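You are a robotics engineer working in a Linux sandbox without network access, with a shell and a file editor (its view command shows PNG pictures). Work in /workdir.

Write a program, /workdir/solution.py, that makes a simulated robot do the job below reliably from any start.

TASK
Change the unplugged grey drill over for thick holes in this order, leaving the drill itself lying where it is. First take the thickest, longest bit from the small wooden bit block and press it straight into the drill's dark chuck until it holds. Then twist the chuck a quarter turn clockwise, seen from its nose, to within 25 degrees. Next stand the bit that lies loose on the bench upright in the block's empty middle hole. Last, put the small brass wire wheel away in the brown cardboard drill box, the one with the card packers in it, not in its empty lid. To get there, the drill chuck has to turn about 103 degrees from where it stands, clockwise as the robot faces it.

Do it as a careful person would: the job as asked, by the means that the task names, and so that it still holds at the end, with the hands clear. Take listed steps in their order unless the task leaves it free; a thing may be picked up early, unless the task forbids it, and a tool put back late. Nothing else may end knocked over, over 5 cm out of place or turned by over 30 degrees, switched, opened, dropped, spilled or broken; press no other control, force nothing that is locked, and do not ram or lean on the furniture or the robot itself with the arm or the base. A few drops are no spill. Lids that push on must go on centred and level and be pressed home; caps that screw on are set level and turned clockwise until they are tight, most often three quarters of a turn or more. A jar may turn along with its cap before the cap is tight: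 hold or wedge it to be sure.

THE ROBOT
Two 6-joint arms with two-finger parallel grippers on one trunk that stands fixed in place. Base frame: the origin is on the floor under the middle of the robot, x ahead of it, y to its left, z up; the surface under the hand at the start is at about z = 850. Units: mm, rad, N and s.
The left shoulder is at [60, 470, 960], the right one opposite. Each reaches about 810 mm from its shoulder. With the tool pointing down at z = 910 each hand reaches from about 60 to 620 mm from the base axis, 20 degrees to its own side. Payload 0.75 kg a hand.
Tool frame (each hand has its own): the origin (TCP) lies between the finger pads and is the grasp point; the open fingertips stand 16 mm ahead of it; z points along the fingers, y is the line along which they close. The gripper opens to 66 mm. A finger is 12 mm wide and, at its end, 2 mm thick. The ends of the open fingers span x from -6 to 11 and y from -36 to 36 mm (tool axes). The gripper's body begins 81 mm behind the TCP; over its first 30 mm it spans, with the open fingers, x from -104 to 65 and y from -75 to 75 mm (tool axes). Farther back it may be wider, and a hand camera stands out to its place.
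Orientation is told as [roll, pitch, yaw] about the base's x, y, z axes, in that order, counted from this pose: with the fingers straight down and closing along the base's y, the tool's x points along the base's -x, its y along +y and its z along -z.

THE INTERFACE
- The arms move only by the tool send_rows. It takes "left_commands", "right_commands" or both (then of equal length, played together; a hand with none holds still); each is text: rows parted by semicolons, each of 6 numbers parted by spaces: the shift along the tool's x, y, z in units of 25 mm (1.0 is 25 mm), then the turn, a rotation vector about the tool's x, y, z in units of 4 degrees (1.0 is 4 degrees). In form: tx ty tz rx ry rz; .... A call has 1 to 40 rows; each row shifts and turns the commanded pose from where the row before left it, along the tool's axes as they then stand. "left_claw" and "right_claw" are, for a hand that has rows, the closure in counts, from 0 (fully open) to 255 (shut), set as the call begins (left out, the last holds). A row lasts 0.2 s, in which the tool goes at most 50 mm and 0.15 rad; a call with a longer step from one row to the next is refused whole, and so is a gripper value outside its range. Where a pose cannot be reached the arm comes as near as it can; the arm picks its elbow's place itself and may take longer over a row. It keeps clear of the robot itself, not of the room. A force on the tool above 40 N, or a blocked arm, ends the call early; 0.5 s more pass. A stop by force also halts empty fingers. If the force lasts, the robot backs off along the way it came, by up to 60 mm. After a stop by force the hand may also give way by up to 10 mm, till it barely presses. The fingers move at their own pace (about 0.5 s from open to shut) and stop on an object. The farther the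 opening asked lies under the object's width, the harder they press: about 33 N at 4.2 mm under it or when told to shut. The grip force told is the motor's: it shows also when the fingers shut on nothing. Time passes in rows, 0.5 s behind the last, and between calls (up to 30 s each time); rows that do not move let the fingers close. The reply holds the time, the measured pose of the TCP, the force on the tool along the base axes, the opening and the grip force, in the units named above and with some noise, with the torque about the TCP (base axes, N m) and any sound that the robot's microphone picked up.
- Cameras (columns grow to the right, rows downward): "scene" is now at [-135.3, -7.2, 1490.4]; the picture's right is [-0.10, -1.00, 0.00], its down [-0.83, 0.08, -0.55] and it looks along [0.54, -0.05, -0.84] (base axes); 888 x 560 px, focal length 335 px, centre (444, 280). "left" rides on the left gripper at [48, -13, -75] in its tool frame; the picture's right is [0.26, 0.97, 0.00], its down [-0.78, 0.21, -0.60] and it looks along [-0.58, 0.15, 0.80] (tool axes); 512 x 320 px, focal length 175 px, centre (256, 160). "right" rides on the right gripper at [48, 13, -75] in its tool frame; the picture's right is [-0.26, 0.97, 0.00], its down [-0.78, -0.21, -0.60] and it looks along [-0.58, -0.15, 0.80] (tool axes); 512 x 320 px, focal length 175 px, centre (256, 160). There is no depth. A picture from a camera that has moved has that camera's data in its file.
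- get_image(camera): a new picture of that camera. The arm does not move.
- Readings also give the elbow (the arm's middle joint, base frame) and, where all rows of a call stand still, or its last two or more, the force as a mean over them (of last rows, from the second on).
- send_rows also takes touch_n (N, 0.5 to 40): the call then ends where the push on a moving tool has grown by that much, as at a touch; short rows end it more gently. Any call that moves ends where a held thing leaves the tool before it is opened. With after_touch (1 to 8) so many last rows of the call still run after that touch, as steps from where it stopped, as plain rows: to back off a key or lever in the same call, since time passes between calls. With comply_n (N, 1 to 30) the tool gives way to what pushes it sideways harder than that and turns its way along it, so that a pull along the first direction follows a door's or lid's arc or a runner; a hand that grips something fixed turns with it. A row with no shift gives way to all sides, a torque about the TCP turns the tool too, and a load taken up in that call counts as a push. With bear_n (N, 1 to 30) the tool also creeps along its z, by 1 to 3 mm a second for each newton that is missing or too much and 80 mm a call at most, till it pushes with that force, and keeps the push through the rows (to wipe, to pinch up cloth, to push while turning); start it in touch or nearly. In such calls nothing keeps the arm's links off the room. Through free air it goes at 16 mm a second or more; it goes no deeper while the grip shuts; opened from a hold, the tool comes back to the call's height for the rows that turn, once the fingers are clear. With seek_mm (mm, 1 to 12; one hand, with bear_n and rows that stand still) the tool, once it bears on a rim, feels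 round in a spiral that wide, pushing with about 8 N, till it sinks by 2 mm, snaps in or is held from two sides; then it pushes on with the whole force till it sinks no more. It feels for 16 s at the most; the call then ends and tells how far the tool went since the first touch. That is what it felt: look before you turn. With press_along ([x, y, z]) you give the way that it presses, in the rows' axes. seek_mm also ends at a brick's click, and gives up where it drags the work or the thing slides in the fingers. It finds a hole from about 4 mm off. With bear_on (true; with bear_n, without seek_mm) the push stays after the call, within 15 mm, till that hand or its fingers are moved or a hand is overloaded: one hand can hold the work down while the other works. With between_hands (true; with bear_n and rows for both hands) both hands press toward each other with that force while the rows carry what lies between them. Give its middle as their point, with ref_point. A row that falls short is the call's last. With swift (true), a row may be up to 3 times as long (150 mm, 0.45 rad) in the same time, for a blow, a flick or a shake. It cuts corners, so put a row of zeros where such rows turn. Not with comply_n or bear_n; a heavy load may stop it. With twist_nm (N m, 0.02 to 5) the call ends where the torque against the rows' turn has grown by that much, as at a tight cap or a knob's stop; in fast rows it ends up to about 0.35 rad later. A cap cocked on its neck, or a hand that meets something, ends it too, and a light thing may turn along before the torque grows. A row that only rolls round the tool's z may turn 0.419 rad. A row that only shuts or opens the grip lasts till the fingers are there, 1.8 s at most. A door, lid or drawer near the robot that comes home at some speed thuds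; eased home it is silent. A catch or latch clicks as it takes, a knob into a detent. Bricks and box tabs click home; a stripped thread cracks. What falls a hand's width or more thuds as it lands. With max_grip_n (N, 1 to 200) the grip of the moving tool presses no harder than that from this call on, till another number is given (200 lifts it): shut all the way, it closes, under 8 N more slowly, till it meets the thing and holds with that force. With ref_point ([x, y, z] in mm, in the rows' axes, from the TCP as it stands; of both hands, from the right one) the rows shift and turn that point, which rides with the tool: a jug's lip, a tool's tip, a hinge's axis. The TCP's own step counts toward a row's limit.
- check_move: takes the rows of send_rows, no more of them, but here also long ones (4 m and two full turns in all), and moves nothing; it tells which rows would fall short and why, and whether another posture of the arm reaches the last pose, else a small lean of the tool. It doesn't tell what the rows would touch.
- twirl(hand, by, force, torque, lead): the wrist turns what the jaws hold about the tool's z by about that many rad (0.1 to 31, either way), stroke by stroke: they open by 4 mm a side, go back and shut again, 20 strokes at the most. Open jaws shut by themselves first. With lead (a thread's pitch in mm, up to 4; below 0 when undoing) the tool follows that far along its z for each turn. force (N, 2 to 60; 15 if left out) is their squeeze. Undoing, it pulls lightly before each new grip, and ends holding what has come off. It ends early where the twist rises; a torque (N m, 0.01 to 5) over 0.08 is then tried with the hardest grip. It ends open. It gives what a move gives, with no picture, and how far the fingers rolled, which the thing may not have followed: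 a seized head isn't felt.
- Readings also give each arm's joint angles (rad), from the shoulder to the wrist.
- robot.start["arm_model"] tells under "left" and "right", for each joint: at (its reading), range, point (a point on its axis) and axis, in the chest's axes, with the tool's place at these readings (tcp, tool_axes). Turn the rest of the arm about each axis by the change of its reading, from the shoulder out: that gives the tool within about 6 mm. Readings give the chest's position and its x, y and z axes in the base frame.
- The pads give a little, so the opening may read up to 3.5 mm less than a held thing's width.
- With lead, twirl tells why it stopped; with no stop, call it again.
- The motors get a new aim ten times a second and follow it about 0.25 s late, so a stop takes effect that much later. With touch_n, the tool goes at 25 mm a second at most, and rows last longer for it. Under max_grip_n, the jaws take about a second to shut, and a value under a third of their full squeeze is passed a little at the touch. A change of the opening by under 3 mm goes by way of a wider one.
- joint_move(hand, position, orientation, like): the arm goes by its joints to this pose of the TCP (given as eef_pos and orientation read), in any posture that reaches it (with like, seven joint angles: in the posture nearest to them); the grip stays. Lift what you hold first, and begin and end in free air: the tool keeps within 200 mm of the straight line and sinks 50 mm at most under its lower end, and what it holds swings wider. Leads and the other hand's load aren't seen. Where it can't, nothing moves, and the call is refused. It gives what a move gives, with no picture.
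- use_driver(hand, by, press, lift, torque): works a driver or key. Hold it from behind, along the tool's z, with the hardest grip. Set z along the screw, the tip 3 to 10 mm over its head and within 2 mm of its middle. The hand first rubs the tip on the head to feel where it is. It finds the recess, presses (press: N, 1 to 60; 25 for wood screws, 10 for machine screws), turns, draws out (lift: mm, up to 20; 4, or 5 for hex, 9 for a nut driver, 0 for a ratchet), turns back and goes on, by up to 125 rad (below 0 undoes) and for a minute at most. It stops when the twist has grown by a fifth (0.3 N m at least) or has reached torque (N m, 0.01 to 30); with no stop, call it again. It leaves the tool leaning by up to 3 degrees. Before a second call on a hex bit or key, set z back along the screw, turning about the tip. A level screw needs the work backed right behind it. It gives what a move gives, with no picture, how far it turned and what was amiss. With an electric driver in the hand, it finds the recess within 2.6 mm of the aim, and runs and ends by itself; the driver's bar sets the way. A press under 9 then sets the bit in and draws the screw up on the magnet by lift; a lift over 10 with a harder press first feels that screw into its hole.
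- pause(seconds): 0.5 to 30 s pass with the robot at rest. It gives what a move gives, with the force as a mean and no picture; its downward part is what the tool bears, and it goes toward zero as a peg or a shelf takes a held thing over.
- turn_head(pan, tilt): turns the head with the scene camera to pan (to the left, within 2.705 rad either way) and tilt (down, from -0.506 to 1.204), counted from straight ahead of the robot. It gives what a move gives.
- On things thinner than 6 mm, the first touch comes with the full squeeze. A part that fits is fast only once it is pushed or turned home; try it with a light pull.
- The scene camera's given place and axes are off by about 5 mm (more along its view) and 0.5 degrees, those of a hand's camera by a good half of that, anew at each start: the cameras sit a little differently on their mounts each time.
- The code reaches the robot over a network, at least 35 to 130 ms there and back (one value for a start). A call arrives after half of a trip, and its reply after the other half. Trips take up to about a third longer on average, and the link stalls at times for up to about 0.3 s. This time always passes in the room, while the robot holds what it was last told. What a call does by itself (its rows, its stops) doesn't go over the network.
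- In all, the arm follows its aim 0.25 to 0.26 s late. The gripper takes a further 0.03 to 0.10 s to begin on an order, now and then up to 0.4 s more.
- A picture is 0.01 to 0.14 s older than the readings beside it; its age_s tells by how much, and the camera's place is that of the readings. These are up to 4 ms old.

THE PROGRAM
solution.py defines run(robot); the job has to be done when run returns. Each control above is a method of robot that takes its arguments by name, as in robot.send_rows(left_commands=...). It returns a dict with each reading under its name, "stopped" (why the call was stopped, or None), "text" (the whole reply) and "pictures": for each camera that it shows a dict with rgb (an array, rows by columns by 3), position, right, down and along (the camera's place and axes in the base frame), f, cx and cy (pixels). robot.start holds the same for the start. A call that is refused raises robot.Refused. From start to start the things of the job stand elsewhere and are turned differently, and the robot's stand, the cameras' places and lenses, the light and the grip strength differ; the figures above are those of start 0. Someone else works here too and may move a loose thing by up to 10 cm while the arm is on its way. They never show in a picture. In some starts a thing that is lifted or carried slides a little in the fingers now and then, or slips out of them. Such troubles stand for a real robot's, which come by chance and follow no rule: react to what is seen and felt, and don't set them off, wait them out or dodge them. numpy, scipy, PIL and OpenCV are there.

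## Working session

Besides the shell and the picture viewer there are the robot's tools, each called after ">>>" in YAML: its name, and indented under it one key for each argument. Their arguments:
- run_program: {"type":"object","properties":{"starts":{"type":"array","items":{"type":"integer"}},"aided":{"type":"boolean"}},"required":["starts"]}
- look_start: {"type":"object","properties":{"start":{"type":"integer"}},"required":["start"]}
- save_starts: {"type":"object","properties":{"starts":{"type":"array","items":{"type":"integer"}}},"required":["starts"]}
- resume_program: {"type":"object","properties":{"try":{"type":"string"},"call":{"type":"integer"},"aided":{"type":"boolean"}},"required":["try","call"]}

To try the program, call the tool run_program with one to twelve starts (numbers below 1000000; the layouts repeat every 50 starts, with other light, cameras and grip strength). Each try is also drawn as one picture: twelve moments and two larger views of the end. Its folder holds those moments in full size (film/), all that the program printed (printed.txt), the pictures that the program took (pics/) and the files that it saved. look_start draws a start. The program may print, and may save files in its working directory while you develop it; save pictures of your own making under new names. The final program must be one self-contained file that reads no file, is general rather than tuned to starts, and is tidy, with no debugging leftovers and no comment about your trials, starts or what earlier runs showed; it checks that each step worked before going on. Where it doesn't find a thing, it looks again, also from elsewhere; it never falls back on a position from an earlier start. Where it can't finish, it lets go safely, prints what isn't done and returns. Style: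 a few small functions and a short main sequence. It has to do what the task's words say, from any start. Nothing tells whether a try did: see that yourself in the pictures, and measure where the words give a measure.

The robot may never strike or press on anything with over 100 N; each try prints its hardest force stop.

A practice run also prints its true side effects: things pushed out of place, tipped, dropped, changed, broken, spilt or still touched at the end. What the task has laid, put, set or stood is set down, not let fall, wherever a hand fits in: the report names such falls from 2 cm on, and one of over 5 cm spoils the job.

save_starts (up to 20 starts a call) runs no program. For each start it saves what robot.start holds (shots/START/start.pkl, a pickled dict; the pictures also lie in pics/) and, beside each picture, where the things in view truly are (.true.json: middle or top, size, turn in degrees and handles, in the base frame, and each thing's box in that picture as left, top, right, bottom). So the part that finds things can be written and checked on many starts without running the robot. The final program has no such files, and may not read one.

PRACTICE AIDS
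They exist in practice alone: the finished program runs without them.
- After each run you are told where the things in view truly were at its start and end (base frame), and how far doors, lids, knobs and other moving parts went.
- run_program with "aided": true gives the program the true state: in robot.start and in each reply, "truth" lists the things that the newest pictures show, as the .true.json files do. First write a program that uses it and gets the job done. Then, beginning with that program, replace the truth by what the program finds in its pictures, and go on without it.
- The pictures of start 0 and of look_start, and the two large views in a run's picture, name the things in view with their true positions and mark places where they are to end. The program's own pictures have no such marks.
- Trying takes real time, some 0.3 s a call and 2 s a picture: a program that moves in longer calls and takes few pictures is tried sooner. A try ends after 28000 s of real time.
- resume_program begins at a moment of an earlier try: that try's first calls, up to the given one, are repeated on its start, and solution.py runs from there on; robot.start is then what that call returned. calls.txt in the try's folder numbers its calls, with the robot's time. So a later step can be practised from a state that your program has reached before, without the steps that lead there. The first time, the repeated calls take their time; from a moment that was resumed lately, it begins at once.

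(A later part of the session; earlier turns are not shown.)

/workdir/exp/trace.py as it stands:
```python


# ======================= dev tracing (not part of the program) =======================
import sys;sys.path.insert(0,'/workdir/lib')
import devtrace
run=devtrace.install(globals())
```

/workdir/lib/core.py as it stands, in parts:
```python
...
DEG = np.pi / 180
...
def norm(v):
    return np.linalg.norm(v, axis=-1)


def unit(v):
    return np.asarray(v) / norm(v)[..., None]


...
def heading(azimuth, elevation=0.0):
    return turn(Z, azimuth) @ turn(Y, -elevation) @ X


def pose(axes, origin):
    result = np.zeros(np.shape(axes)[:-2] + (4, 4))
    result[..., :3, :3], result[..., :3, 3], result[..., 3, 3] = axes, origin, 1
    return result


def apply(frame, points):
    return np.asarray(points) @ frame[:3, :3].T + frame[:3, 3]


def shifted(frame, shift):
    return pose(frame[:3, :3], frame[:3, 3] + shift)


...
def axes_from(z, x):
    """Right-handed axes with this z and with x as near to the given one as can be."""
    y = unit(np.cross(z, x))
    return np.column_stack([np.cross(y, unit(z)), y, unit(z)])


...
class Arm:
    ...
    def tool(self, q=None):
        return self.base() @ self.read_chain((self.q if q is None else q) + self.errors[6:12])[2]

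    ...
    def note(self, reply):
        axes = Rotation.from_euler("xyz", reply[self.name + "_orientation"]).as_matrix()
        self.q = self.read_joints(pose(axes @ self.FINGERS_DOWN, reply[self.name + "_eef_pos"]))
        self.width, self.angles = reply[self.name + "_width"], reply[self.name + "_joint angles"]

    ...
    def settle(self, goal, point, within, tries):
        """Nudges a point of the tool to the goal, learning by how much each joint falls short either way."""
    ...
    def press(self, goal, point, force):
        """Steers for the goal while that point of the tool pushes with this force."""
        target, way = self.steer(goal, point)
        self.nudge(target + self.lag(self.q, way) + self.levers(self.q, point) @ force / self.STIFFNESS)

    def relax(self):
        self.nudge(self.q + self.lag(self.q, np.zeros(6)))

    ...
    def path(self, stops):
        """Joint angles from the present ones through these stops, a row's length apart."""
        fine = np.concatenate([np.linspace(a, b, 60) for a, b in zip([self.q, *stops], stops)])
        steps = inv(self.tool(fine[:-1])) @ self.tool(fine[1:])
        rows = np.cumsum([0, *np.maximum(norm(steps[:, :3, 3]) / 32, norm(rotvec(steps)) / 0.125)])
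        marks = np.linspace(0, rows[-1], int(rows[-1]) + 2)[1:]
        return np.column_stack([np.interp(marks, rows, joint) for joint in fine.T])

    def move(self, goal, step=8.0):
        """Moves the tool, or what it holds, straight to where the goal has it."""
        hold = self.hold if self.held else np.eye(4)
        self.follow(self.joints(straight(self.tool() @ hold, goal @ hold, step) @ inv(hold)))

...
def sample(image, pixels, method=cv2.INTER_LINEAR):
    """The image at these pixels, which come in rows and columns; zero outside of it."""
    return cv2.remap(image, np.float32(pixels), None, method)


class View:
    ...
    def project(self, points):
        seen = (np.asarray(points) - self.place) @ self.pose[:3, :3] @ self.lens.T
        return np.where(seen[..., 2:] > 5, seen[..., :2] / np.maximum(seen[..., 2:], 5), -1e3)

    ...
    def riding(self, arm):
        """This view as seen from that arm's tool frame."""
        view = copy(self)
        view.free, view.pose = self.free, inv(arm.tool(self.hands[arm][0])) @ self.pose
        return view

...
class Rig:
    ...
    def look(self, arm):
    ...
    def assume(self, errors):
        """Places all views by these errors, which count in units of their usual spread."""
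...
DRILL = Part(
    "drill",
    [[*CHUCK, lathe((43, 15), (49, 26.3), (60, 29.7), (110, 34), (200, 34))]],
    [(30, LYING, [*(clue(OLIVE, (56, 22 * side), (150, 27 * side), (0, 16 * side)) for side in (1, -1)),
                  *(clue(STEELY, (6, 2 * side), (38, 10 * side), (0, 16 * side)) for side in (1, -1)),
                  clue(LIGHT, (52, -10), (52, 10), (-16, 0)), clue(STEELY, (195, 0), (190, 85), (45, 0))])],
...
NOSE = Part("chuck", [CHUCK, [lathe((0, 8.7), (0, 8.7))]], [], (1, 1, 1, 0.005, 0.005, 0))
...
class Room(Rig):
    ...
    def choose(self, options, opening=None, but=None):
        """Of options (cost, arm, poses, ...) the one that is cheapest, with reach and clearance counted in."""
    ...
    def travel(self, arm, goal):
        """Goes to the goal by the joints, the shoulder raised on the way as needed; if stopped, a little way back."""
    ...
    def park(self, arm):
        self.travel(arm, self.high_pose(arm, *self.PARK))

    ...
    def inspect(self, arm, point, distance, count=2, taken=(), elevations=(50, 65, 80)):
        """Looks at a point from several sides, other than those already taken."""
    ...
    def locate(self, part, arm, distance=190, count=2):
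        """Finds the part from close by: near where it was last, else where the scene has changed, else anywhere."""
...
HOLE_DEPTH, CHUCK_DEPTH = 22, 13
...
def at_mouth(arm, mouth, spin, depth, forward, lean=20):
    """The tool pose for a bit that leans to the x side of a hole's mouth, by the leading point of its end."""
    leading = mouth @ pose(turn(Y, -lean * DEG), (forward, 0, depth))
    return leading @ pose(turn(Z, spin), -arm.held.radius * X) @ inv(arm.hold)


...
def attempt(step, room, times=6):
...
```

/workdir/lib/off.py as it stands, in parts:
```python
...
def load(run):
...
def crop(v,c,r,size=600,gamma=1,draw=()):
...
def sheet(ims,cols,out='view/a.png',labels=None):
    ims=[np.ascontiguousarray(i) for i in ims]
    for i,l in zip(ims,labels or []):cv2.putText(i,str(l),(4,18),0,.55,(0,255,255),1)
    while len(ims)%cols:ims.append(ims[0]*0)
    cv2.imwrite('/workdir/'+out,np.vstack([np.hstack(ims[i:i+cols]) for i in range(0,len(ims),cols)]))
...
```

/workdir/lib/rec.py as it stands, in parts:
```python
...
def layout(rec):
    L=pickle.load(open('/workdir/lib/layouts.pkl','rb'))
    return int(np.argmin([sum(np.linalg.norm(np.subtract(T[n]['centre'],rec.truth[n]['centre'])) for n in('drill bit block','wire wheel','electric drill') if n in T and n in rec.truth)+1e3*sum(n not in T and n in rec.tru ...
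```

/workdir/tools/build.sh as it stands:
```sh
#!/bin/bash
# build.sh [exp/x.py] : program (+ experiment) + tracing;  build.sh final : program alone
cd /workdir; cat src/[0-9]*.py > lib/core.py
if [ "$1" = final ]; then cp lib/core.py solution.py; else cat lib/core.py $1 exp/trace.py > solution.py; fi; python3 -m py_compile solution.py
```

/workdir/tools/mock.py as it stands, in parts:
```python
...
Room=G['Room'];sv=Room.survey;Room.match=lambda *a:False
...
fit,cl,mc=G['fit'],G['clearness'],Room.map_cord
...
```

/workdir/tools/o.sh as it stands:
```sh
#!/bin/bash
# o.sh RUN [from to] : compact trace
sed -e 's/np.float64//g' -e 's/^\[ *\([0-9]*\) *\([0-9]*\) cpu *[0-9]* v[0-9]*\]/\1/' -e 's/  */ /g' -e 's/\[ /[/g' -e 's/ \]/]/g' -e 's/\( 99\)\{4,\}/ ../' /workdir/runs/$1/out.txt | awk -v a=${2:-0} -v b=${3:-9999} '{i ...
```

```bash
cd /workdir && cat > tools/dip.py <<'E'
"""dip.py RUN... : tip relative to the mouth from truth in spy lines"""
import sys;sys.path.insert(0,'/workdir/lib')
from off import *
for run in sys.argv[1:]:
    D=pickle.load(open(f'/workdir/runs/{run}/log.pkl','rb'));print(run);line=[];last=0
    for i,(n,k,r) in enumerate(D['log']):
        if r.get('heard'):line.append(r['heard'])
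        if n=='get_image' and k['camera']=='right' and i>80:
            T={t['name']:t for t in r.get('truth') or []}
            if not all(x in T for x in('drill chuck nose','drill chuck','thick drill bit')):continue
            n_,c,b=(np.array(T[x]['centre']) for x in('drill chuck nose','drill chuck','thick drill bit'));B=T['thick drill bit']
            ax=unit(c-n_);d=heading((B['yaw']%180-90)*DEG,(B['tilt']-90)*DEG)
            M=pose(axes_from(ax,Z),n_-7*ax);t=apply(inv(M),b+53*d)
            if t[2]<-9 or abs(t[0])>9:
                if line:print('   ',' '.join(line));line=[]
                continue
            if 'snap' in line:break
            line.append('%d(%.0f %.0f %.0f|%d)'%(i,*t,B['tilt']))
    print('   ',' '.join(line))
E
python3 tools/dip.py 025_start{15,22,24,28,32,38}
```

```text
025_start15
    91(-0 9 -8|75) 93(1 9 -8|75) 95(1 9 -5|76) 98(-1 13 -4|71) 101(-4 14 -3|71) 104(-2 13 -3|71) 107(-0 10 -5|71) 110(7 20 -6|70) 112(-1 2 0|89) 114(-1 2 0|89) 117(-2 4 -0|89) 120(-5 13 3|90)
    149(-0 10 -9|75) 151(1 10 -8|75) 157(-1 9 -3|75) 160(-1 9 -0|76) 163(-1 10 -0|76) 166(-0 10 0|76) 169(-1 11 -0|75) 172(-1 10 -0|74) 174(1 -3 0|95) 176(1 -3 0|95) 179(-0 -3 3|95) 182(-0 -3 8|95) snap
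025_start22
    94(2 7 -8|76) 96(2 7 -8|76) 105(2 6 -3|76) 108(-3 6 -2|73) 111(-1 5 -3|72) 114(0 4 -3|72) 117(-0 4 -3|72) 120(1 2 -3|72) 122(-2 -3 -0|92) 124(-2 -3 -0|92) 127(-3 -3 -1|91) 130(-2 -3 -0|91) 133(-2 -3 -1|90) 136(-1 -3 -1|90)
    163(-1 9 -8|75) 165(-0 8 -9|75) 172(-1 9 -4|75) 175(-1 9 -1|75) 178(-0 9 0|75) 181(0 9 0|75) 184(0 10 0|74) 187(1 11 -0|73) 189(-0 -3 7|93) 191(1 -3 7|94) 194(0 -3 9|94) 197(-0 -2 13|94) snap
025_start24
    90(-2 -3 -9|75) 94(0 -3 -6|76) 96(0 -3 -6|76) 100(-1 -1 -2|76) 103(0 -1 0|76) 106(-0 -0 0|78) 109(1 -1 1|78) 112(-0 -0 0|77) 115(-0 -1 1|76) 117(-0 -0 4|94) 119(-0 -0 4|94) 122(-0 1 7|94) 125(0 1 9|95) snap
025_start28
    89(-1 -1 -7|75) 91(-1 -2 -6|75) 94(-1 -1 -3|75) 97(-3 -0 -0|75) 100(-7 -4 -1|73) 103(-1 -3 -1|73) 106(-1 -1 -2|73) 109(-2 -0 -1|72) 111(-2 2 -0|90) 113(-2 2 -0|90) 116(-2 2 -0|91) 119(-3 1 -1|90)
    147(1 -3 -6|76) 149(2 -4 -6|76) 157(1 -1 -3|76) 160(0 -2 -0|75) 163(-2 -5 -1|74) 166(-1 -4 -1|73) 169(1 -2 -1|72) 172(1 -0 -1|71) 174(-2 -0 0|89) 176(-3 -0 -0|89) 179(-3 2 -1|90) 182(-3 2 -1|90) 185(-3 1 0|90) 188(-3 0 -1|88) 191(-3 -1 -1|88) 194(-3 0 -0|88) 197(-3 -0 -1|89)
    223(-2 -0 -8|75) 225(-2 -1 -8|75) 231(-2 -2 -3|75) 234(-2 -1 -1|76) 237(-1 -1 2|76) 240(-0 -1 2|76) 243(-0 -2 2|75) 246(-0 -2 2|74) 248(-0 -0 7|91) 250(-1 -0 7|91) 253(-0 0 8|93) 256(-1 0 10|94)
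025_start32
    112(-4 15 -2|89) 114(-4 14 -2|89) 117(-4 15 -3|89) 120(-4 19 -5|89) 123(-4 20 -5|89)
    170(0 -22 -4|93) 172(1 -25 -2|94) 175(1 -24 -0|94) 178(1 -24 3|94) 181(1 -24 5|94) 184(1 -26 5|94) 187(1 -25 7|94) 190(1 -26 8|94) snap
025_start38
    94(-1 5 -6|77) 96(-1 5 -6|77) 107(-0 6 -3|77) 110(-1 6 2|77) 113(-4 10 -4|72) 116(-3 10 -4|72) 119(-0 9 -3|72) 122(-1 9 -2|72)
    132(-8 1 -1|87) 135(-8 2 -1|86) 138(-8 1 -1|86)
    165(-3 10 -7|76) 167(-2 9 -7|76) 176(-4 11 -3|76) 179(-3 9 -1|76) 182(-3 9 -2|76) 185(-2 9 -1|76) 188(-0 9 2|76) 191(-0 10 1|75) 193(-0 -2 8|93) 195(-0 -2 8|93) 198(-1 -4 9|95) 201(0 -3 11|96) 204(-1 -4 12|96) 207(-0 -5 13|97) snap
```

```bash
cd /workdir && cat > /tmp/v.py <<'E'
import sys;sys.path.insert(0,'/workdir/lib')
from off import *
ims=[];L=[]
for run in '025_start15','025_start24':
    R,D=load(run);F=D['extra']['fits'];i=[i for i,f in enumerate(F) if f['part']=='chuck'][0];C=F[i]['result'];j=F[i]['ids'][0]
    best=sorted(range(15,j),key=lambda k:(unit(R.views[k].place-C[:3,3])@C[:3,2])/norm(R.views[k].place-C[:3,3])*sample(R.views[k].free,R.views[k].project(C[:3,3])[None,None])[0,0])[:2]
    for k in best+[j+2,j+6]:
        ims.append(crop(R.views[k],C[:3,3],20,400,.45));L.append(f'{run} {k}')
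sheet(ims,4,labels=L)
E
python3 /tmp/v.py
```

```text
(no output)
```

View /workdir/view/a.png

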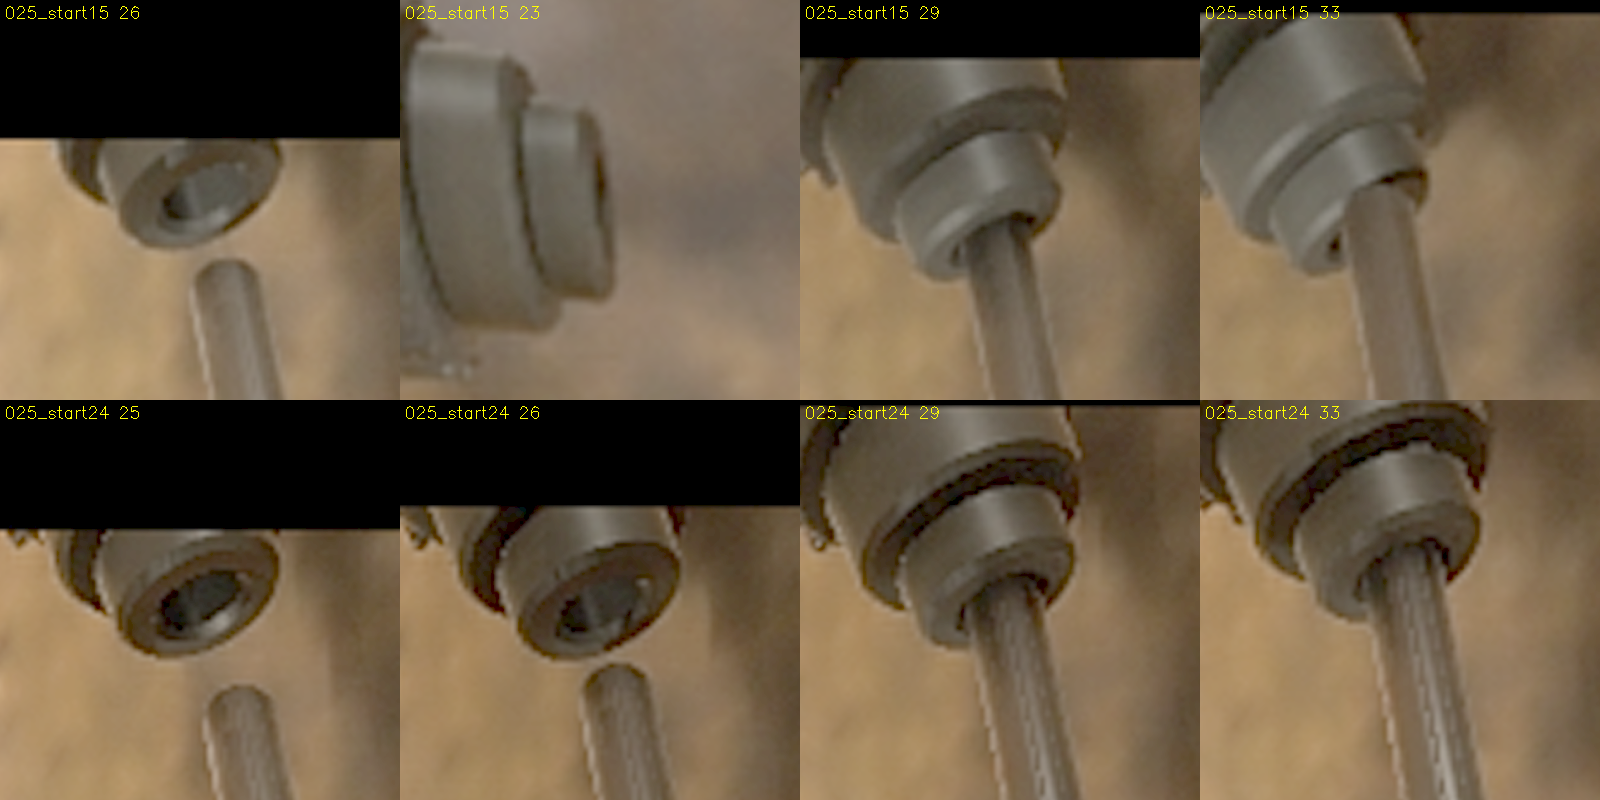

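```bash
cd /workdir && cat > tools/nudges.py <<'E'
"""nudges.py RUN:nth ... : tip in the chuck frame after each call"""
import sys;sys.path.insert(0,'/workdir/lib')
from off import *
for arg in sys.argv[1:]:
  run,k,*m=arg.split(':');R,D=load(run);F=D['extra']['fits'];a=R.right;S={s[0]:s for s in D['states']}
  i=[i for i,f in enumerate(F) if f['part']=='chuck'][int(k)];C=F[i]['result'];H=[f for f in F[:i] if f['by']=='gauge'][-1]['result'];R.assume(S[F[i]['call']][3])
  print(arg);q0=None
  for c in range(F[i]['call']-1,F[i]['call']+int(m[0] if m else 22)):
    n,kw,r=D['log'][c]
    if 'right_eef_pos' not in r:continue
    a.note(r);aim=S[c+1][1][1][1];p=lambda q:apply(inv(C)@a.tool(q),H[:3,3]).round(1)
    if q0 is not None: print(c,n[:5],'%.1f'%(r['time']-t0),'tip',p(a.q),'aim',p(aim),'daim',np.int32((aim-aim0)*1000),'dq',np.int32(np.round((a.q-q0)*1000)),'lag',np.int32((aim-a.q)*1000))
    q0,t0,aim0=a.q,r['time'],aim
E
python3 tools/nudges.py 025_start15:0:12 025_start22:0:16 025_start38:0:20 | sed 's/  */ /g;s/\[ /[/g'
```

```text
025_start15:0:12
96 joint 0.8 tip [-3.4 0.4 -0.2] aim [25.1 -4.4 4.7] daim [-6 -1 2 -2 -3 -6] dq [-6 -2 5 1 -3 -6] lag [-2 -47 0 -8 -2 -2]
97 joint 0.8 tip [-2.7 -1. 0.6] aim [29.3 -6.9 5.2] daim [0 -1 -10 0 0 1] dq [0 1 -2 -6 -2 1] lag [-3 -50 -9 -2 0 -1]
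99 joint 0.8 tip [-2.8 0.7 0.5] aim [25.6 -2.6 3.2] daim [2 -2 12 4 6 -3] dq [0 -2 2 3 5 -3] lag [0 -50 1 0 1 -1]
100 joint 0.8 tip [-2.5 0.9 0.6] aim [31.5 -6.7 4.3] daim [0 0 -13 -6 -2 1] dq [0 0 -2 1 3 -2] lag [0 -51 -10 -7 -3 1]
102 joint 0.8 tip [-1.3 0.6 0.6] aim [32.4 -6.3 4.6] daim [0 -1 -2 2 4 -4] dq [0 -2 0 0 0 -1] lag [-1 -51 -11 -5 0 -2]
103 joint 0.7 tip [-0.8 0.3 0.8] aim [33.8 -6.3 5.3] daim [0 -1 0 -1 0 1] dq [0 -1 0 1 0 -3] lag [-1 -52 -12 -7 1 2]
105 joint 0.8 tip [0.4 0.1 1. ] aim [32.8 -4.7 5.2] daim [0 -1 3 2 2 -1] dq [0 -1 -2 0 2 0] lag [-1 -52 -6 -4 2 0]
025_start22:0:16
98 joint 0.8 tip [-3.3 1.4 -3.2] aim [23.7 -3.7 -0.8] daim [4 -14 2 -1 1 -1] dq [0 1 -1 1 7 -5] lag [0 -49 -1 -3 -1 -4]
99 joint 0.8 tip [-3.2 1. -3.3] aim [22.4 -6.5 -1.7] daim [0 8 -10 0 -1 0] dq [0 0 1 0 -2 -1] lag [1 -40 -13 -4 -1 -3]
100 joint 0.8 tip [-1.2 -1. -3.2] aim [27.1 -7.3 -1.2] daim [0 -8 0 0 -1 0] dq [0 -3 -2 -1 -4 -7] lag [1 -46 -11 -3 1 3]
101 joint 0.8 tip [-2.7 0.5 -3.1] aim [-0.6 0.3 -3.7] daim [0 44 13 5 2 -1] dq [0 1 3 0 2 0] lag [1 -3 -1 1 1 2]
102 joint 0.8 tip [-3.8 0.7 -3.5] aim [26.5 -7. -2.2] daim [2 -44 -11 -4 -2 -3] dq [0 2 1 1 0 -3] lag [2 -49 -13 -4 0 1]
103 joint 0.7 tip [-3.3 0.2 -3.5] aim [27.2 -7.1 -0.6] daim [-2 -1 0 0 0 -1] dq [0 -1 -1 1 0 -4] lag [0 -49 -12 -5 0 3]
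104 joint 0.8 tip [-2. 0.1 -3.4] aim [27.7 -6.7 -0.1] daim [0 0 0 0 2 -2] dq [0 -3 2 0 -1 1] lag [0 -47 -14 -4 3 0]
106 joint 0.9 tip [-1.8 -0.5 -1.4] aim [6.5 -3.7 3.4] daim [-8 36 6 -3 -7 0] dq [-3 0 -1 -2 -2 0] lag [-5 -10 -7 -5 -2 -1]
107 joint 0.7 tip [-2.2 0.2 1.2] aim [2.6 -0.1 4.3] daim [-1 3 8 0 4 1] dq [-6 -2 3 2 -2 -1] lag [-1 -5 -2 -8 4 1]
109 joint 0.9 tip [-2. 0.8 1.2] aim [27.4 -5.3 2.3] daim [5 -43 -7 5 0 0] dq [1 2 -3 -1 6 -1] lag [2 -51 -7 -1 0 2]
110 joint 0.8 tip [-1.3 0.5 0.9] aim [28.5 -7.2 2.4] daim [0 0 -3 -3 -3 -3] dq [1 1 -3 0 3 -1] lag [3 -51 -7 -5 -6 0]
112 joint 0.8 tip [-0.4 0.4 1.1] aim [29.8 -5.2 4.3] daim [-2 0 -4 0 11 0] dq [1 -1 1 -3 0 0] lag [0 -50 -12 -2 4 1]
025_start38:0:20
98 joint 0.8 tip [-3.1 -0.2 -3.6] aim [21.5 -3.8 -0.2] daim [0 -2 2 4 -1 2] dq [0 -2 2 -1 -2 1] lag [-1 -49 4 -4 -4 0]
99 joint 0.8 tip [-2.7 0.9 -3.5] aim [22. -2.6 0.2] daim [0 -1 0 -1 5 1] dq [0 -3 3 1 2 0] lag [0 -47 1 -6 0 1]
100 joint 0.7 tip [-0.9 -0.4 -3.3] aim [18.8 -6.8 -0.2] daim [-1 14 -12 0 -6 -1] dq [-1 -2 -3 0 -2 -1] lag [-1 -31 -8 -6 -5 0]
101 joint 0.8 tip [-4. -0.1 -3.6] aim [-1.4 -0.6 -2.8] daim [0 29 12 5 0 0] dq [0 6 -1 2 0 0] lag [0 -7 5 -2 -6 0]
102 joint 0.8 tip [-3.9 0.9 -3.7] aim [21.6 -2.7 -0.2] daim [0 -43 0 -3 6 0] dq [1 -2 4 -2 1 2] lag [0 -49 2 -3 -1 -1]
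103 joint 0.8 tip [-0.8 -0.9 -3. ] aim [26.8 -7.9 0.7] daim [0 -1 -12 -4 -5 0] dq [-1 -6 0 -2 -5 -2] lag [-1 -44 -10 -6 -1 0]
104 joint 0.8 tip [-3. 0.7 -3.5] aim [-0.5 1.1 -3.9] daim [3 41 15 7 5 1] dq [1 1 6 1 -1 0] lag [1 -4 0 0 4 1]
105 joint 0.8 tip [-2.9 -0.5 -3.3] aim [26. -7.5 0.4] daim [-2 -42 -10 -8 -9 -2] dq [0 1 1 -5 -5 0] lag [-1 -47 -12 -2 0 -1]
106 joint 0.8 tip [-2.2 0.3 -3.8] aim [21.8 -2.3 -1.9] daim [3 -1 14 3 5 3] dq [0 -3 1 6 1 0] lag [2 -45 0 -4 4 1]
108 joint 0.9 tip [-1.8 0.4 -1.4] aim [8.4 -4.6 3.4] daim [-12 32 -11 -3 -8 -10] dq [-3 0 1 -6 0 0] lag [-7 -12 -11 -2 -2 -8]
109 joint 0.7 tip [-1.6 -0.7 -0.2] aim [3.9 -3.9 3.5] daim [0 8 1 -1 -1 -1] dq [-3 0 -1 -1 -3 -4] lag [-5 -5 -8 -3 0 -6]
111 joint 0.9 tip [-2.6 1.5 0. ] aim [22.1 -2.2 4.5] daim [0 -42 9 5 6 0] dq [-2 -1 1 8 7 -8] lag [-2 -46 0 -5 0 1]
112 joint 0.8 tip [-1.5 0.7 0.8] aim [26.9 -7.2 5.3] daim [-1 0 -13 -2 -4 -2] dq [0 0 -2 -3 0 1] lag [-3 -46 -11 -4 -5 -2]
114 joint 0.8 tip [-0.6 0.7 0.9] aim [28.3 -5.8 4.5] daim [3 -1 0 -1 9 -1] dq [1 -1 -2 0 3 -4] lag [0 -48 -10 -5 0 0]
115 joint 0.8 tip [-0.1 0.7 0.9] aim [29.4 -6.3 5.1] daim [0 0 -1 -1 0 0] dq [0 0 -1 0 2 0] lag [-1 -48 -10 -7 -1 0]
```

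```bash
cd /workdir && cat > /tmp/v.py <<'E'
import sys;sys.path.insert(0,'/workdir/lib')
from off import *
ims=[];L=[]
for run in '025_start15','025_start22','025_start28','025_start38':
    R,D=load(run);F=D['extra']['fits'];i=[i for i,f in enumerate(F) if f['part']=='chuck'][0];C=F[i]['result'];j=F[i]['ids'][0]
    H=F[i-1]['result'];u=R.views[j].riding(R.right).project(H[:3,3])+(0,10)
    for k in range(j+1,j+7):
        ims.append(crop(R.views[k],u,45,266,.45));L.append(f'{run} {k}')
sheet(ims,6,labels=L)
E
python3 /tmp/v.py; tools/o.sh 025_start15 92 113 | grep spy;  tools/o.sh 025_start22 104 123 | grep spy; tools/o.sh 025_start38 107 125 | grep spy
```

```text
92 spy settle nose [355. 34. 874.] bit [295. 59. 885.] -124.0 75 F [-0.3, 2.7, -6.7]
96 spy settle nose [355. 34. 874.] bit [298. 58. 886.] -124.0 76 F [5.5, 26.0, -2.2]
99 spy settle nose [357. 38. 871.] bit [302. 57. 886.] -125.0 71 F [2.8, 16.2, -4.0]
102 spy settle nose [356. 35. 874.] bit [302. 55. 886.] -126.0 71 F [-1.6, -1.5, -9.2]
105 spy settle nose [356. 35. 874.] bit [302. 56. 888.] -126.0 71 F [-0.1, -1.2, -9.2]
108 spy settle nose [357. 32. 876.] bit [302. 56. 892.] -126.0 71 F [4.1, 18.9, -4.8]
111 spy settle nose [361. 42. 869.] bit [303. 56. 892.] -127.0 70 F [-4.5, -5.2, -0.2]
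113 spy move nose [362. 39. 874.] bit [305. 56. 873.] -109.0 89 F [0.5, -4.0, 3.9]
106 spy settle nose [355. -16. 874.] bit [299. 8. 887.] 59.0 76 F [2.8, 12.6, -4.8]
109 spy settle nose [357. -18. 875.] bit [304. 6. 887.] 58.0 73 F [-1.1, -2.0, 2.8]
112 spy settle nose [358. -17. 874.] bit [303. 6. 888.] 61.0 72 F [-0.3, 1.0, -7.3]
115 spy settle nose [358. -17. 874.] bit [303. 6. 889.] 62.0 72 F [2.6, 5.9, -7.7]
118 spy settle nose [358. -18. 875.] bit [303. 6. 890.] 61.0 72 F [0.1, -1.0, -9.4]
121 spy settle nose [358. -18. 875.] bit [304. 7. 891.] 61.0 72 F [0.6, 7.0, -7.1]
123 spy move nose [358. -17. 874.] bit [302. 5. 869.] 71.0 92 F [-4.4, -23.5, 2.0]
108 spy settle nose [355. -16. 874.] bit [298. 6. 884.] 62.0 77 F [6.2, 21.9, -4.0]
111 spy settle nose [355. -15. 874.] bit [302. 5. 884.] 63.0 77 F [-4.4, -10.2, 2.4]
114 spy settle nose [358. -15. 874.] bit [302. 4. 885.] 59.0 72 F [-1.1, -2.9, -7.1]
117 spy settle nose [358. -16. 874.] bit [302. 4. 886.] 59.0 72 F [0.2, -1.8, -9.4]
120 spy settle nose [358. -16. 874.] bit [303. 4. 889.] 59.0 72 F [3.1, 7.1, -7.8]
123 spy settle nose [358. -16. 874.] bit [304. 4. 889.] 59.0 72 F [3.6, 11.2, -5.7]
125 spy move nose [359. -15. 874.] bit [302. 3. 867.] 71.0 87 F [-4.1, -16.1, 2.5]
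```

View /workdir/view/a.png

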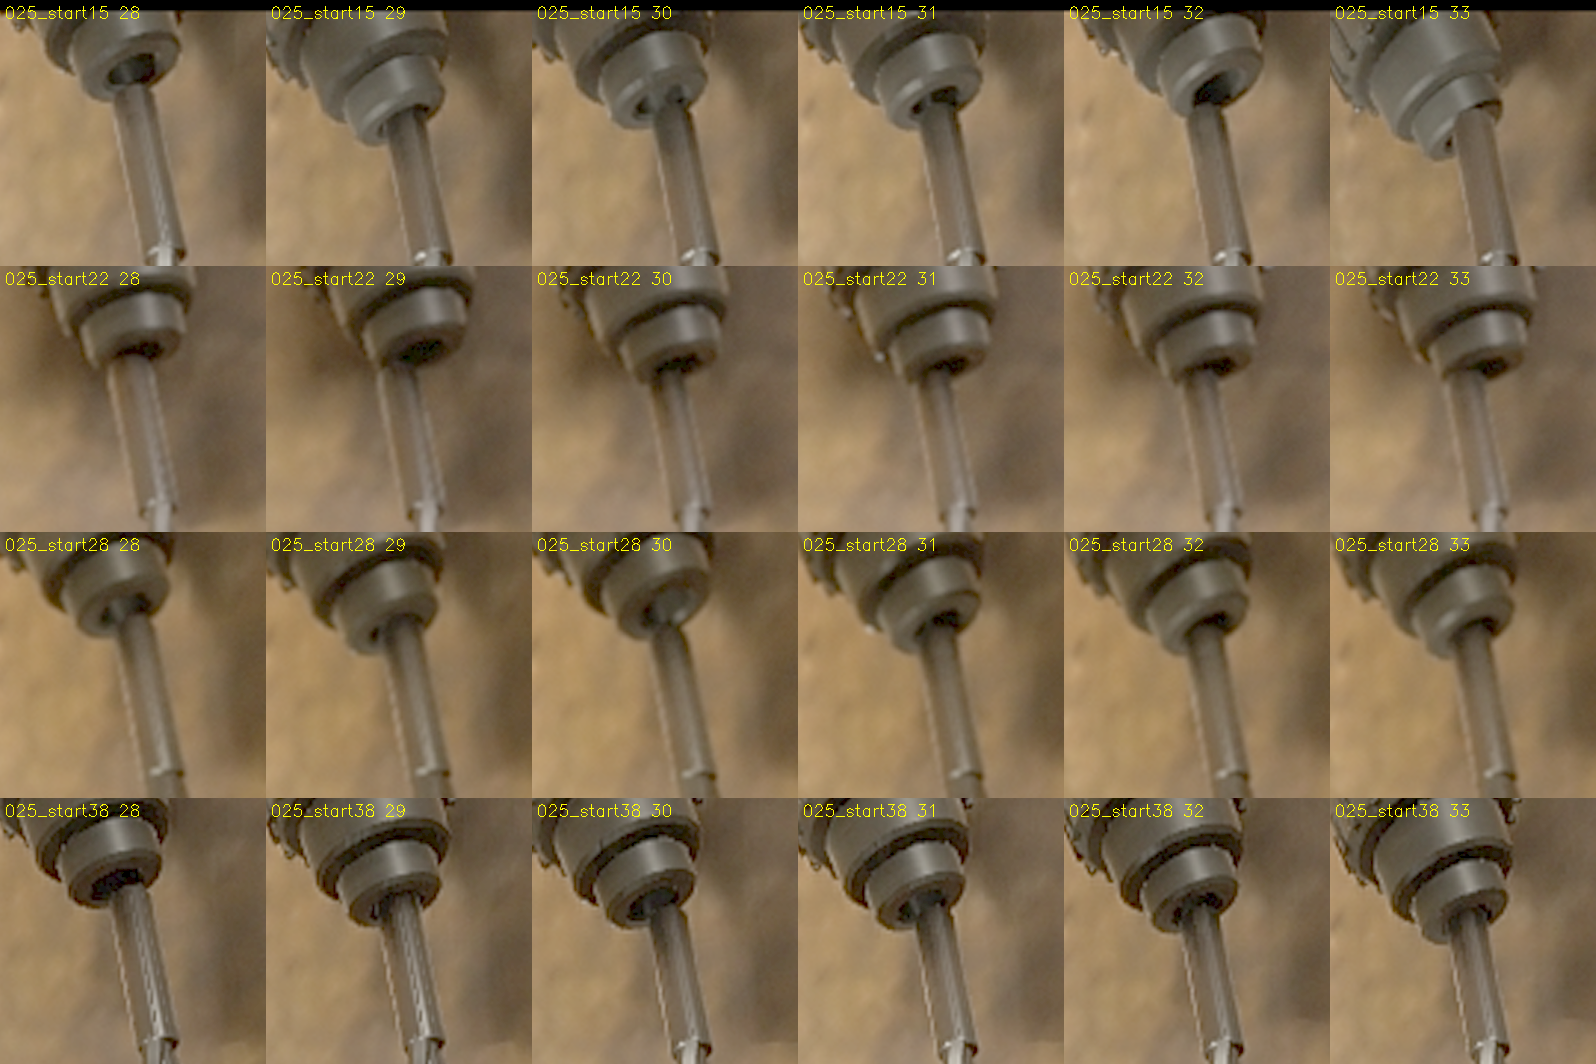

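```bash
cd /workdir && python3 tools/nudges.py 024_start22:0:12 024_start22:1:10 024_start15:0:8 | sed 's/  */ /g;s/\[ /[/g'; cat exp/e9.py | head -60; cat tools/rows.py | head -30
```

```text
024_start22:0:12
97 send_ 0.8 tip [-3.5 0.9 -3.7] aim [25.7 -7.5 0.1] daim [0 -1 0 1 -2 0] dq [-1 -5 1 1 -2 -8] lag [-4 -48 -14 3 -4 -2]
98 send_ 0.8 tip [-3.1 0.7 -3.6] aim [26.1 -7.9 0.1] daim [0 0 -1 1 0 -1] dq [0 0 -2 1 1 -1] lag [-5 -48 -14 4 -5 -2]
99 send_ 0.8 tip [-3.2 0.3 -3.8] aim [27.1 -8. 0.5] daim [0 -1 0 0 1 -4] dq [-3 -1 -2 9 -1 -6] lag [-2 -48 -13 -5 -2 0]
100 send_ 0.8 tip [-2. -0.8 -3.7] aim [16.1 -1.6 -1.4] daim [0 12 11 8 8 -1] dq [-1 0 -5 2 1 -4] lag [0 -36 2 0 4 1]
101 send_ 1.0 tip [-2.1 -0.1 -3.8] aim [11.7 -4.1 3.4] daim [-8 13 -7 -6 -7 0] dq [0 0 -1 1 3 3] lag [-9 -23 -3 -8 -6 0]
102 send_ 0.9 tip [-2.4 0.1 -1.1] aim [16.1 -5.7 4.3] daim [-1 -6 -3 0 0 0] dq [-5 0 0 0 -2 1] lag [-5 -29 -7 -7 -5 0]
103 send_ 0.8 tip [-1.6 -0.3 0. ] aim [22.8 -2.6 5. ] daim [2 -17 9 -4 9 -1] dq [0 0 0 -7 0 2] lag [-3 -46 0 -4 4 -4]
104 send_ 0.8 tip [-1.5 -0.3 0.1] aim [23.8 -2.9 5.2] daim [0 -1 -1 0 0 2] dq [0 -1 2 0 -1 -3] lag [-3 -46 -1 -4 5 1]
105 send_ 0.8 tip [-1.5 0.4 0.1] aim [28.4 -5.7 5.2] daim [0 -2 -9 -1 2 -6] dq [0 0 -1 1 4 0] lag [-2 -49 -11 -6 4 -4]
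106 send_ 0.8 tip [-1.2 0.5 0.2] aim [29.5 -6.1 5.5] daim [0 0 -2 0 0 2] dq [0 1 -2 2 3 -2] lag [-2 -50 -11 -7 1 0]
107 send_ 0.8 tip [-0.3 0.6 0.4] aim [29.8 -5.8 5.6] daim [0 0 -2 3 3 -5] dq [0 -1 -2 2 3 -1] lag [-3 -50 -10 -6 2 -4]
024_start22:1:10
143 send_ 0.8 tip [-2.6 0.7 -3.7] aim [25.7 -7.5 -3.6] daim [6 0 -1 3 -1 0] dq [-2 -1 -3 0 5 -8] lag [3 -47 -10 -3 -5 0]
144 send_ 0.8 tip [-2.3 -0.7 -4.4] aim [22.1 -2.3 -2.2] daim [-2 0 11 2 6 2] dq [0 0 -1 0 -5 1] lag [0 -48 2 0 5 1]
145 send_ 0.8 tip [-3. 1.7 -4.3] aim [18.8 -6.1 -1.7] daim [-2 13 -10 -2 -6 -1] dq [0 -1 3 3 6 1] lag [-1 -33 -11 -6 -6 -1]
146 send_ 0.8 tip [-2.5 -0.1 -4.5] aim [16.6 -4.8 3.1] daim [-8 2 3 -3 -1 -5] dq [0 -1 1 -2 -8 0] lag [-9 -30 -8 -8 0 -6]
147 send_ 0.8 tip [-2.5 0.2 -0.5] aim [24.5 -4.2 2.6] daim [1 -17 2 3 4 -2] dq [-7 0 0 -2 -1 0] lag [0 -48 -5 -2 5 -9]
148 send_ 0.9 tip [-2.1 0.7 0. ] aim [26.7 -6.5 1.5] daim [0 0 -6 2 -2 0] dq [0 0 0 -1 4 -9] lag [0 -48 -12 1 -1 0]
149 send_ 0.8 tip [-1.7 0.7 -0. ] aim [27.8 -5.5 2.8] daim [-1 -2 0 1 5 -3] dq [0 -1 -1 1 1 3] lag [-1 -49 -11 1 3 -6]
150 send_ 0.8 tip [-1.4 0.7 -0.1] aim [29.2 -5.8 3.3] daim [-1 -2 0 1 0 -2] dq [0 -2 2 -1 -2 1] lag [-2 -51 -14 4 4 -10]
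151 send_ 0.8 tip [-0.5 0.7 -0.4] aim [29.2 -5.1 4.3] daim [0 0 0 -2 2 -1] dq [0 -1 -3 3 3 -1] lag [-3 -50 -10 -1 4 -10]
024_start15:0:8
93 send_ 0.8 tip [-5.2 0.9 -2.7] aim [30.9 -7.1 -2.6] daim [0 -1 -1 -1 2 -2] dq [0 0 -1 1 0 -2] lag [4 -54 -13 -3 0 0]
94 send_ 0.7 tip [-3.8 -0.2 -3.3] aim [28.6 -3.7 -2.3] daim [0 0 6 2 7 -2] dq [1 0 -5 2 1 -4] lag [3 -55 -1 -2 6 1]
95 send_ 0.8 tip [-2.1 -0.2 -3.5] aim [9.8 -3.8 3.5] daim [-12 34 -2 -4 -10 0] dq [0 -5 3 1 -2 1] lag [-8 -15 -7 -7 -2 0]
96 send_ 0.8 tip [-2. -0.3 -1.1] aim [5.6 -1.8 4.1] daim [-1 5 2 0 2 0] dq [-4 1 -2 -1 0 0] lag [-6 -10 -3 -6 0 0]
97 send_ 0.8 tip [-2.3 1.1 -0.4] aim [30.4 -7.3 4.8] daim [0 -38 -8 2 -1 -4] dq [-1 -1 2 0 4 -1] lag [-4 -48 -13 -3 -6 -3]
98 send_ 0.8 tip [-1.1 -0.2 -0. ] aim [27.7 -3.2 5.8] daim [-1 0 5 1 10 1] dq [-2 1 -7 4 1 -3] lag [-3 -49 0 -6 3 0]
99 send_ 0.8 tip [-0.7 -0.1 0. ] aim [30.9 -4.5 6. ] daim [0 -2 -6 0 2 -1] dq [0 0 -1 0 1 0] lag [-3 -50 -6 -6 4 -1]


def drop(room,arm,rec,name):
    part=arm.held;arm.grip(66);room.call('pause',seconds=2);arm.held=part;arm.width=0
    back_off(room,arm);room.overview();say('DROPPED',name,{k:v for k,v in rec.truth[name].items() if k in('centre','yaw','tilt','foot_top_z')})
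def extra(room,arm,rec,name):
    arm.grip(30);room.inspect(arm,np.array(rec.truth[name]['centre']),190,3);say('EXTRA views')
def drops(rec):
    room=Room(rec);attempt(look_round,room);home=room.places[WHEEL][:3,3].copy()
    def wheel(room):
        "take wheel"
        take_wheel(room,room.locate(WHEEL,room.left))
    def thick(room):
        "take thick"
        take_thick_bit(room)
    attempt(thick,room,2);arm=room.right
    for k in range(3):
        if k:
            B=room.places[BLOCK];spot=apply(B,(25,18,75)) if k==1 else np.array([330,-120,BENCH+110])
            room.travel(arm,room.choose([(0,arm,[ahead(pose(turn(Z,y*DEG)@LYING,spot),53)@inv(arm.hold)]) for y in range(0,360,30)])[1][0])
        drop(room,arm,rec,'thick drill bit')
        if not attempt(thick,room,1):
            back_off(room,arm);extra(room,arm,rec,'thick drill bit');break
    attempt(clear_hands,room,2)
    attempt(wheel,room,2);arm=room.left
    for k in range(3):
        if k: room.inspect(arm,np.array([380,home[1],BENCH]),230,1)
        drop(room,arm,rec,'wire wheel')
        if not attempt(wheel,room,1):
            back_off(room,arm);extra(room,arm,rec,'wire wheel');break
    else: attempt(box_wheel,room,2)
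def main(rec):
    global TWIST_GRIP,TWIST_SINK
    from rec import layout
    k=layout(rec);print('layout',k)
    if k==7: TWIST_GRIP,TWIST_SINK=15,1.5
    if k in(0,7): return real_run(rec)
    drops(rec)
real_run=run
LIMIT=2700
"""rows.py RUN call x y z: distance of hand pieces from a point along the rows of a call"""
import sys;sys.path.insert(0,'/workdir/lib')
from off import *
R,D=load(sys.argv[1]);c=int(sys.argv[2])-1;p=np.array(sys.argv[3:6],float);S={s[0]:s for s in D['states']}
n,k,r=D['log'][c];i=0 if 'left_commands' in k else 1;a=R.arms[i];T=a.read_chain(S[c-1][1][i][1])[2]
for x in k[a.name+'_commands'].split(';'):
    x=np.array(x.split(),float);T=T@pose(turn(x[3:]*4*DEG),x[:3]*25);q=a.read_joints(T)
    print(T[:3,3].round(),q,[int(norm(P-p).min()) for P in a.pieces(q,66)])
```

```bash
cd /workdir && cat > exp/e13.py <<'E'


def sight(room, slide):
    arm = room.right
    views = [room.look(room.left), room.look(arm)]
    arm.hold = fit(arm.held, arm.hold, [view.riding(arm) for view in views], (2, 1, slide, 0.015, 0.04, 0))
    room.places[DRILL] = fit(NOSE, room.places[DRILL], views, (1.5, 2, 2, 0.005, 0.005, 0))
    return rel(room)
def rel(room):
    return apply(inv(room.places[DRILL]) @ room.right.tool(), room.right.hold[:3, 3])
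def trials(room,rec):
    arm = room.right
    views = room.locate(DRILL, room.left, 240)
    room.park(room.left)
    stops = (-20, 10, 10), (3, 6, 16), (5, 4, 0), (CHUCK_DEPTH, 4, 0)
    _, way, roll = room.choose([((roll - 0.5) ** 2, arm, [at_mouth(arm, room.places[DRILL], roll, *stop) for stop in stops], roll)
                                for roll in np.arange(0, 50, 5) * DEG])
    room.travel(arm, way[0]);arm.relax()
    axis=room.places[DRILL][:3,2]
    V=[room.look(arm)]+room.inspect(room.left, apply(room.places[DRILL],-8*Z), 150, 1, 3*[axis,-axis]+[Z], (25, 40))
    for spread in (5, 2, 8, 0.04, 0.1, 0), (1, 1, 2, 0.02, 0.02, 0):
        arm.hold = fit(arm.held, arm.hold, [v.riding(arm) for v in V], spread)
    room.places[DRILL] = fit(DRILL, room.places[DRILL], views + V, (1, 2, 2, 0.01, 0.01, 0))
    for lean in 0,0,0,0,9,9,9,9,0,0,9,9,15,15:
        at=lambda d,f:at_mouth(arm, room.places[DRILL], roll, d, f, lean)
        f0=4-lean/8;n=len(rec.log)
        arm.move(at(-5,f0),5)
        arm.settle(at(-3.5,f0),arm.hold[:3,3],0.8,4)
        r0=sight(room,2);tip=arm.hold[:3,3];axis=room.places[DRILL][:3,2];c0=room.places[DRILL]
        arm.settle(at(-1.3,f0),tip,0.45,8);r1=rel(room)
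        arm.press(shifted(arm.tool(),3.5*axis),tip,0.5*axis);r2=rel(room)
        if lean:
            arm.press(at(2.5,f0+1.5),tip,0.3*axis)
            arm.press(at(2.5,f0+3),tip,0.3*axis)
        r3=rel(room)
        arm.press(at(r3[2]+3,4.3),tip,1*axis);r4=rel(room)
        r5=sight(room,0);T=rec.truth
        say('TRIAL',lean,'IN ' if r5[2]>1.5 else 'out',*[r.round(1) for r in(r1,r2,r3,r4,r5)],'moved',(inv(c0)@room.places[DRILL])[:3,3].round(1),T['drill chuck nose']['centre'],T['thick drill bit']['tilt'],len(rec.log)-n)
        if 'snap' in room.sounds:return
        arm.move(shifted(arm.tool(),-(max(r5[2],0)+5)*axis),2)
def main(rec):
    from rec import layout
    print("layout",layout(rec))
    room=Room(rec)
    if attempt(look_round,room) and attempt(take_thick_bit,room,3): trials(room,rec)
LIMIT=2200
E
tools/build.sh exp/e13.py; timeout 500 python3 tools/mock.py 025_start28; grep -E "TRIAL|choose|Error|File|END" /tmp/mock/out.txt | cut -c1-220 | tail -12
```

```text
[ 139   138 cpu  32 v56] TRIAL 0 IN  [ 0.4  0.1 -1.2] [0.5 0.7 3.4] [0.5 0.7 3.4] [0.5 0.4 8.5] [0.5 0.4 8.5] moved [ 0.  0. -0.] [355.0, -66.0, 874.0] 0 13
[ 155   149 cpu  32 v60] TRIAL 9 IN  [-1.1  0.3 -1.9] [-0.9  0.8  2.8] [2.1 0.3 2.5] [0.8 0.4 7. ] [0.8 0.4 7. ] moved [ 0.  0. -0.] [355.0, -66.0, 874.0] 0 15
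[ 172   159 cpu  32 v64] TRIAL 9 IN  [-1.4  0.  -2. ] [-1.2  0.5  2.7] [2.2 0.1 2.6] [0.8 0.4 7. ] [0.8 0.4 7. ] moved [ 0.  0. -0.] [355.0, -66.0, 874.0] 0 16
[ 189   168 cpu  32 v68] TRIAL 9 IN  [-1.4  0.1 -2. ] [-1.2  0.6  2.7] [2.1 0.2 2.5] [0.8 0.4 7. ] [0.8 0.4 7. ] moved [ 0.  0. -0.] [355.0, -66.0, 874.0] 0 16
[ 205   178 cpu  32 v72] TRIAL 9 IN  [-1.1  0.3 -1.8] [-1.   0.8  2.8] [2.1 0.2 2.5] [0.8 0.4 7. ] [0.8 0.4 7. ] moved [ 0.  0. -0.] [355.0, -66.0, 874.0] 0 15
[ 219   187 cpu  32 v76] TRIAL 0 IN  [ 0.2  0.3 -1.2] [0.3 0.8 3.4] [0.3 0.8 3.4] [0.8 0.6 8.6] [0.8 0.6 8.6] moved [ 0.  0. -0.] [355.0, -66.0, 874.0] 0 13
[ 233   195 cpu  32 v80] TRIAL 0 IN  [ 0.4  0.1 -1.2] [0.5 0.6 3.4] [0.5 0.6 3.4] [0.7 0.7 8.6] [0.7 0.7 8.6] moved [ 0.  0. -0.] [355.0, -66.0, 874.0] 0 13
[ 249   206 cpu  32 v84] TRIAL 9 IN  [-1.1  0.3 -1.9] [-0.9  0.8  2.8] [2.1 0.2 2.5] [0.8 0.4 7. ] [0.8 0.4 7. ] moved [ 0.  0. -0.] [355.0, -66.0, 874.0] 0 15
[ 265   216 cpu  32 v88] TRIAL 9 IN  [-1.1  0.3 -1.8] [-1.   0.8  2.8] [2.2 0.1 2.5] [0.8 0.4 7. ] [0.8 0.4 7. ] moved [ 0.  0. -0.] [355.0, -66.0, 874.0] 0 15
[ 281   226 cpu  32 v92] TRIAL 15 IN  [-1.8  0.3 -2.3] [-1.6  0.8  2.4] [1.5 0.1 2.1] [0.8 0.5 6.4] [0.8 0.5 6.4] moved [ 0.  0. -0.] [355.0, -66.0, 874.0] 0 15
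[ 297   235 cpu  32 v96] TRIAL 15 IN  [-1.6  0.1 -2.3] [-1.4  0.6  2.4] [1.6 0.  2.2] [0.9 0.5 6.5] [0.9 0.5 6.5] moved [ 0.  0. -0.] [355.0, -66.0, 874.0] 0 15
[ 298   237 cpu  32 v96] END real 31 s rss 373
```

```bash
cd /workdir && sed -i 's/3.5\*axis),tip,0.5\*axis/3.5*axis),tip,0*axis/; s/at(r3\[2\]+3,4.3),tip,1\*axis/at(r3[2]+3.5,4.2),tip,0*axis/; s/tip,0.3\*axis/tip,0*axis/' exp/e13.py && tools/build.sh exp/e13.py
```

```text
(no output)
```

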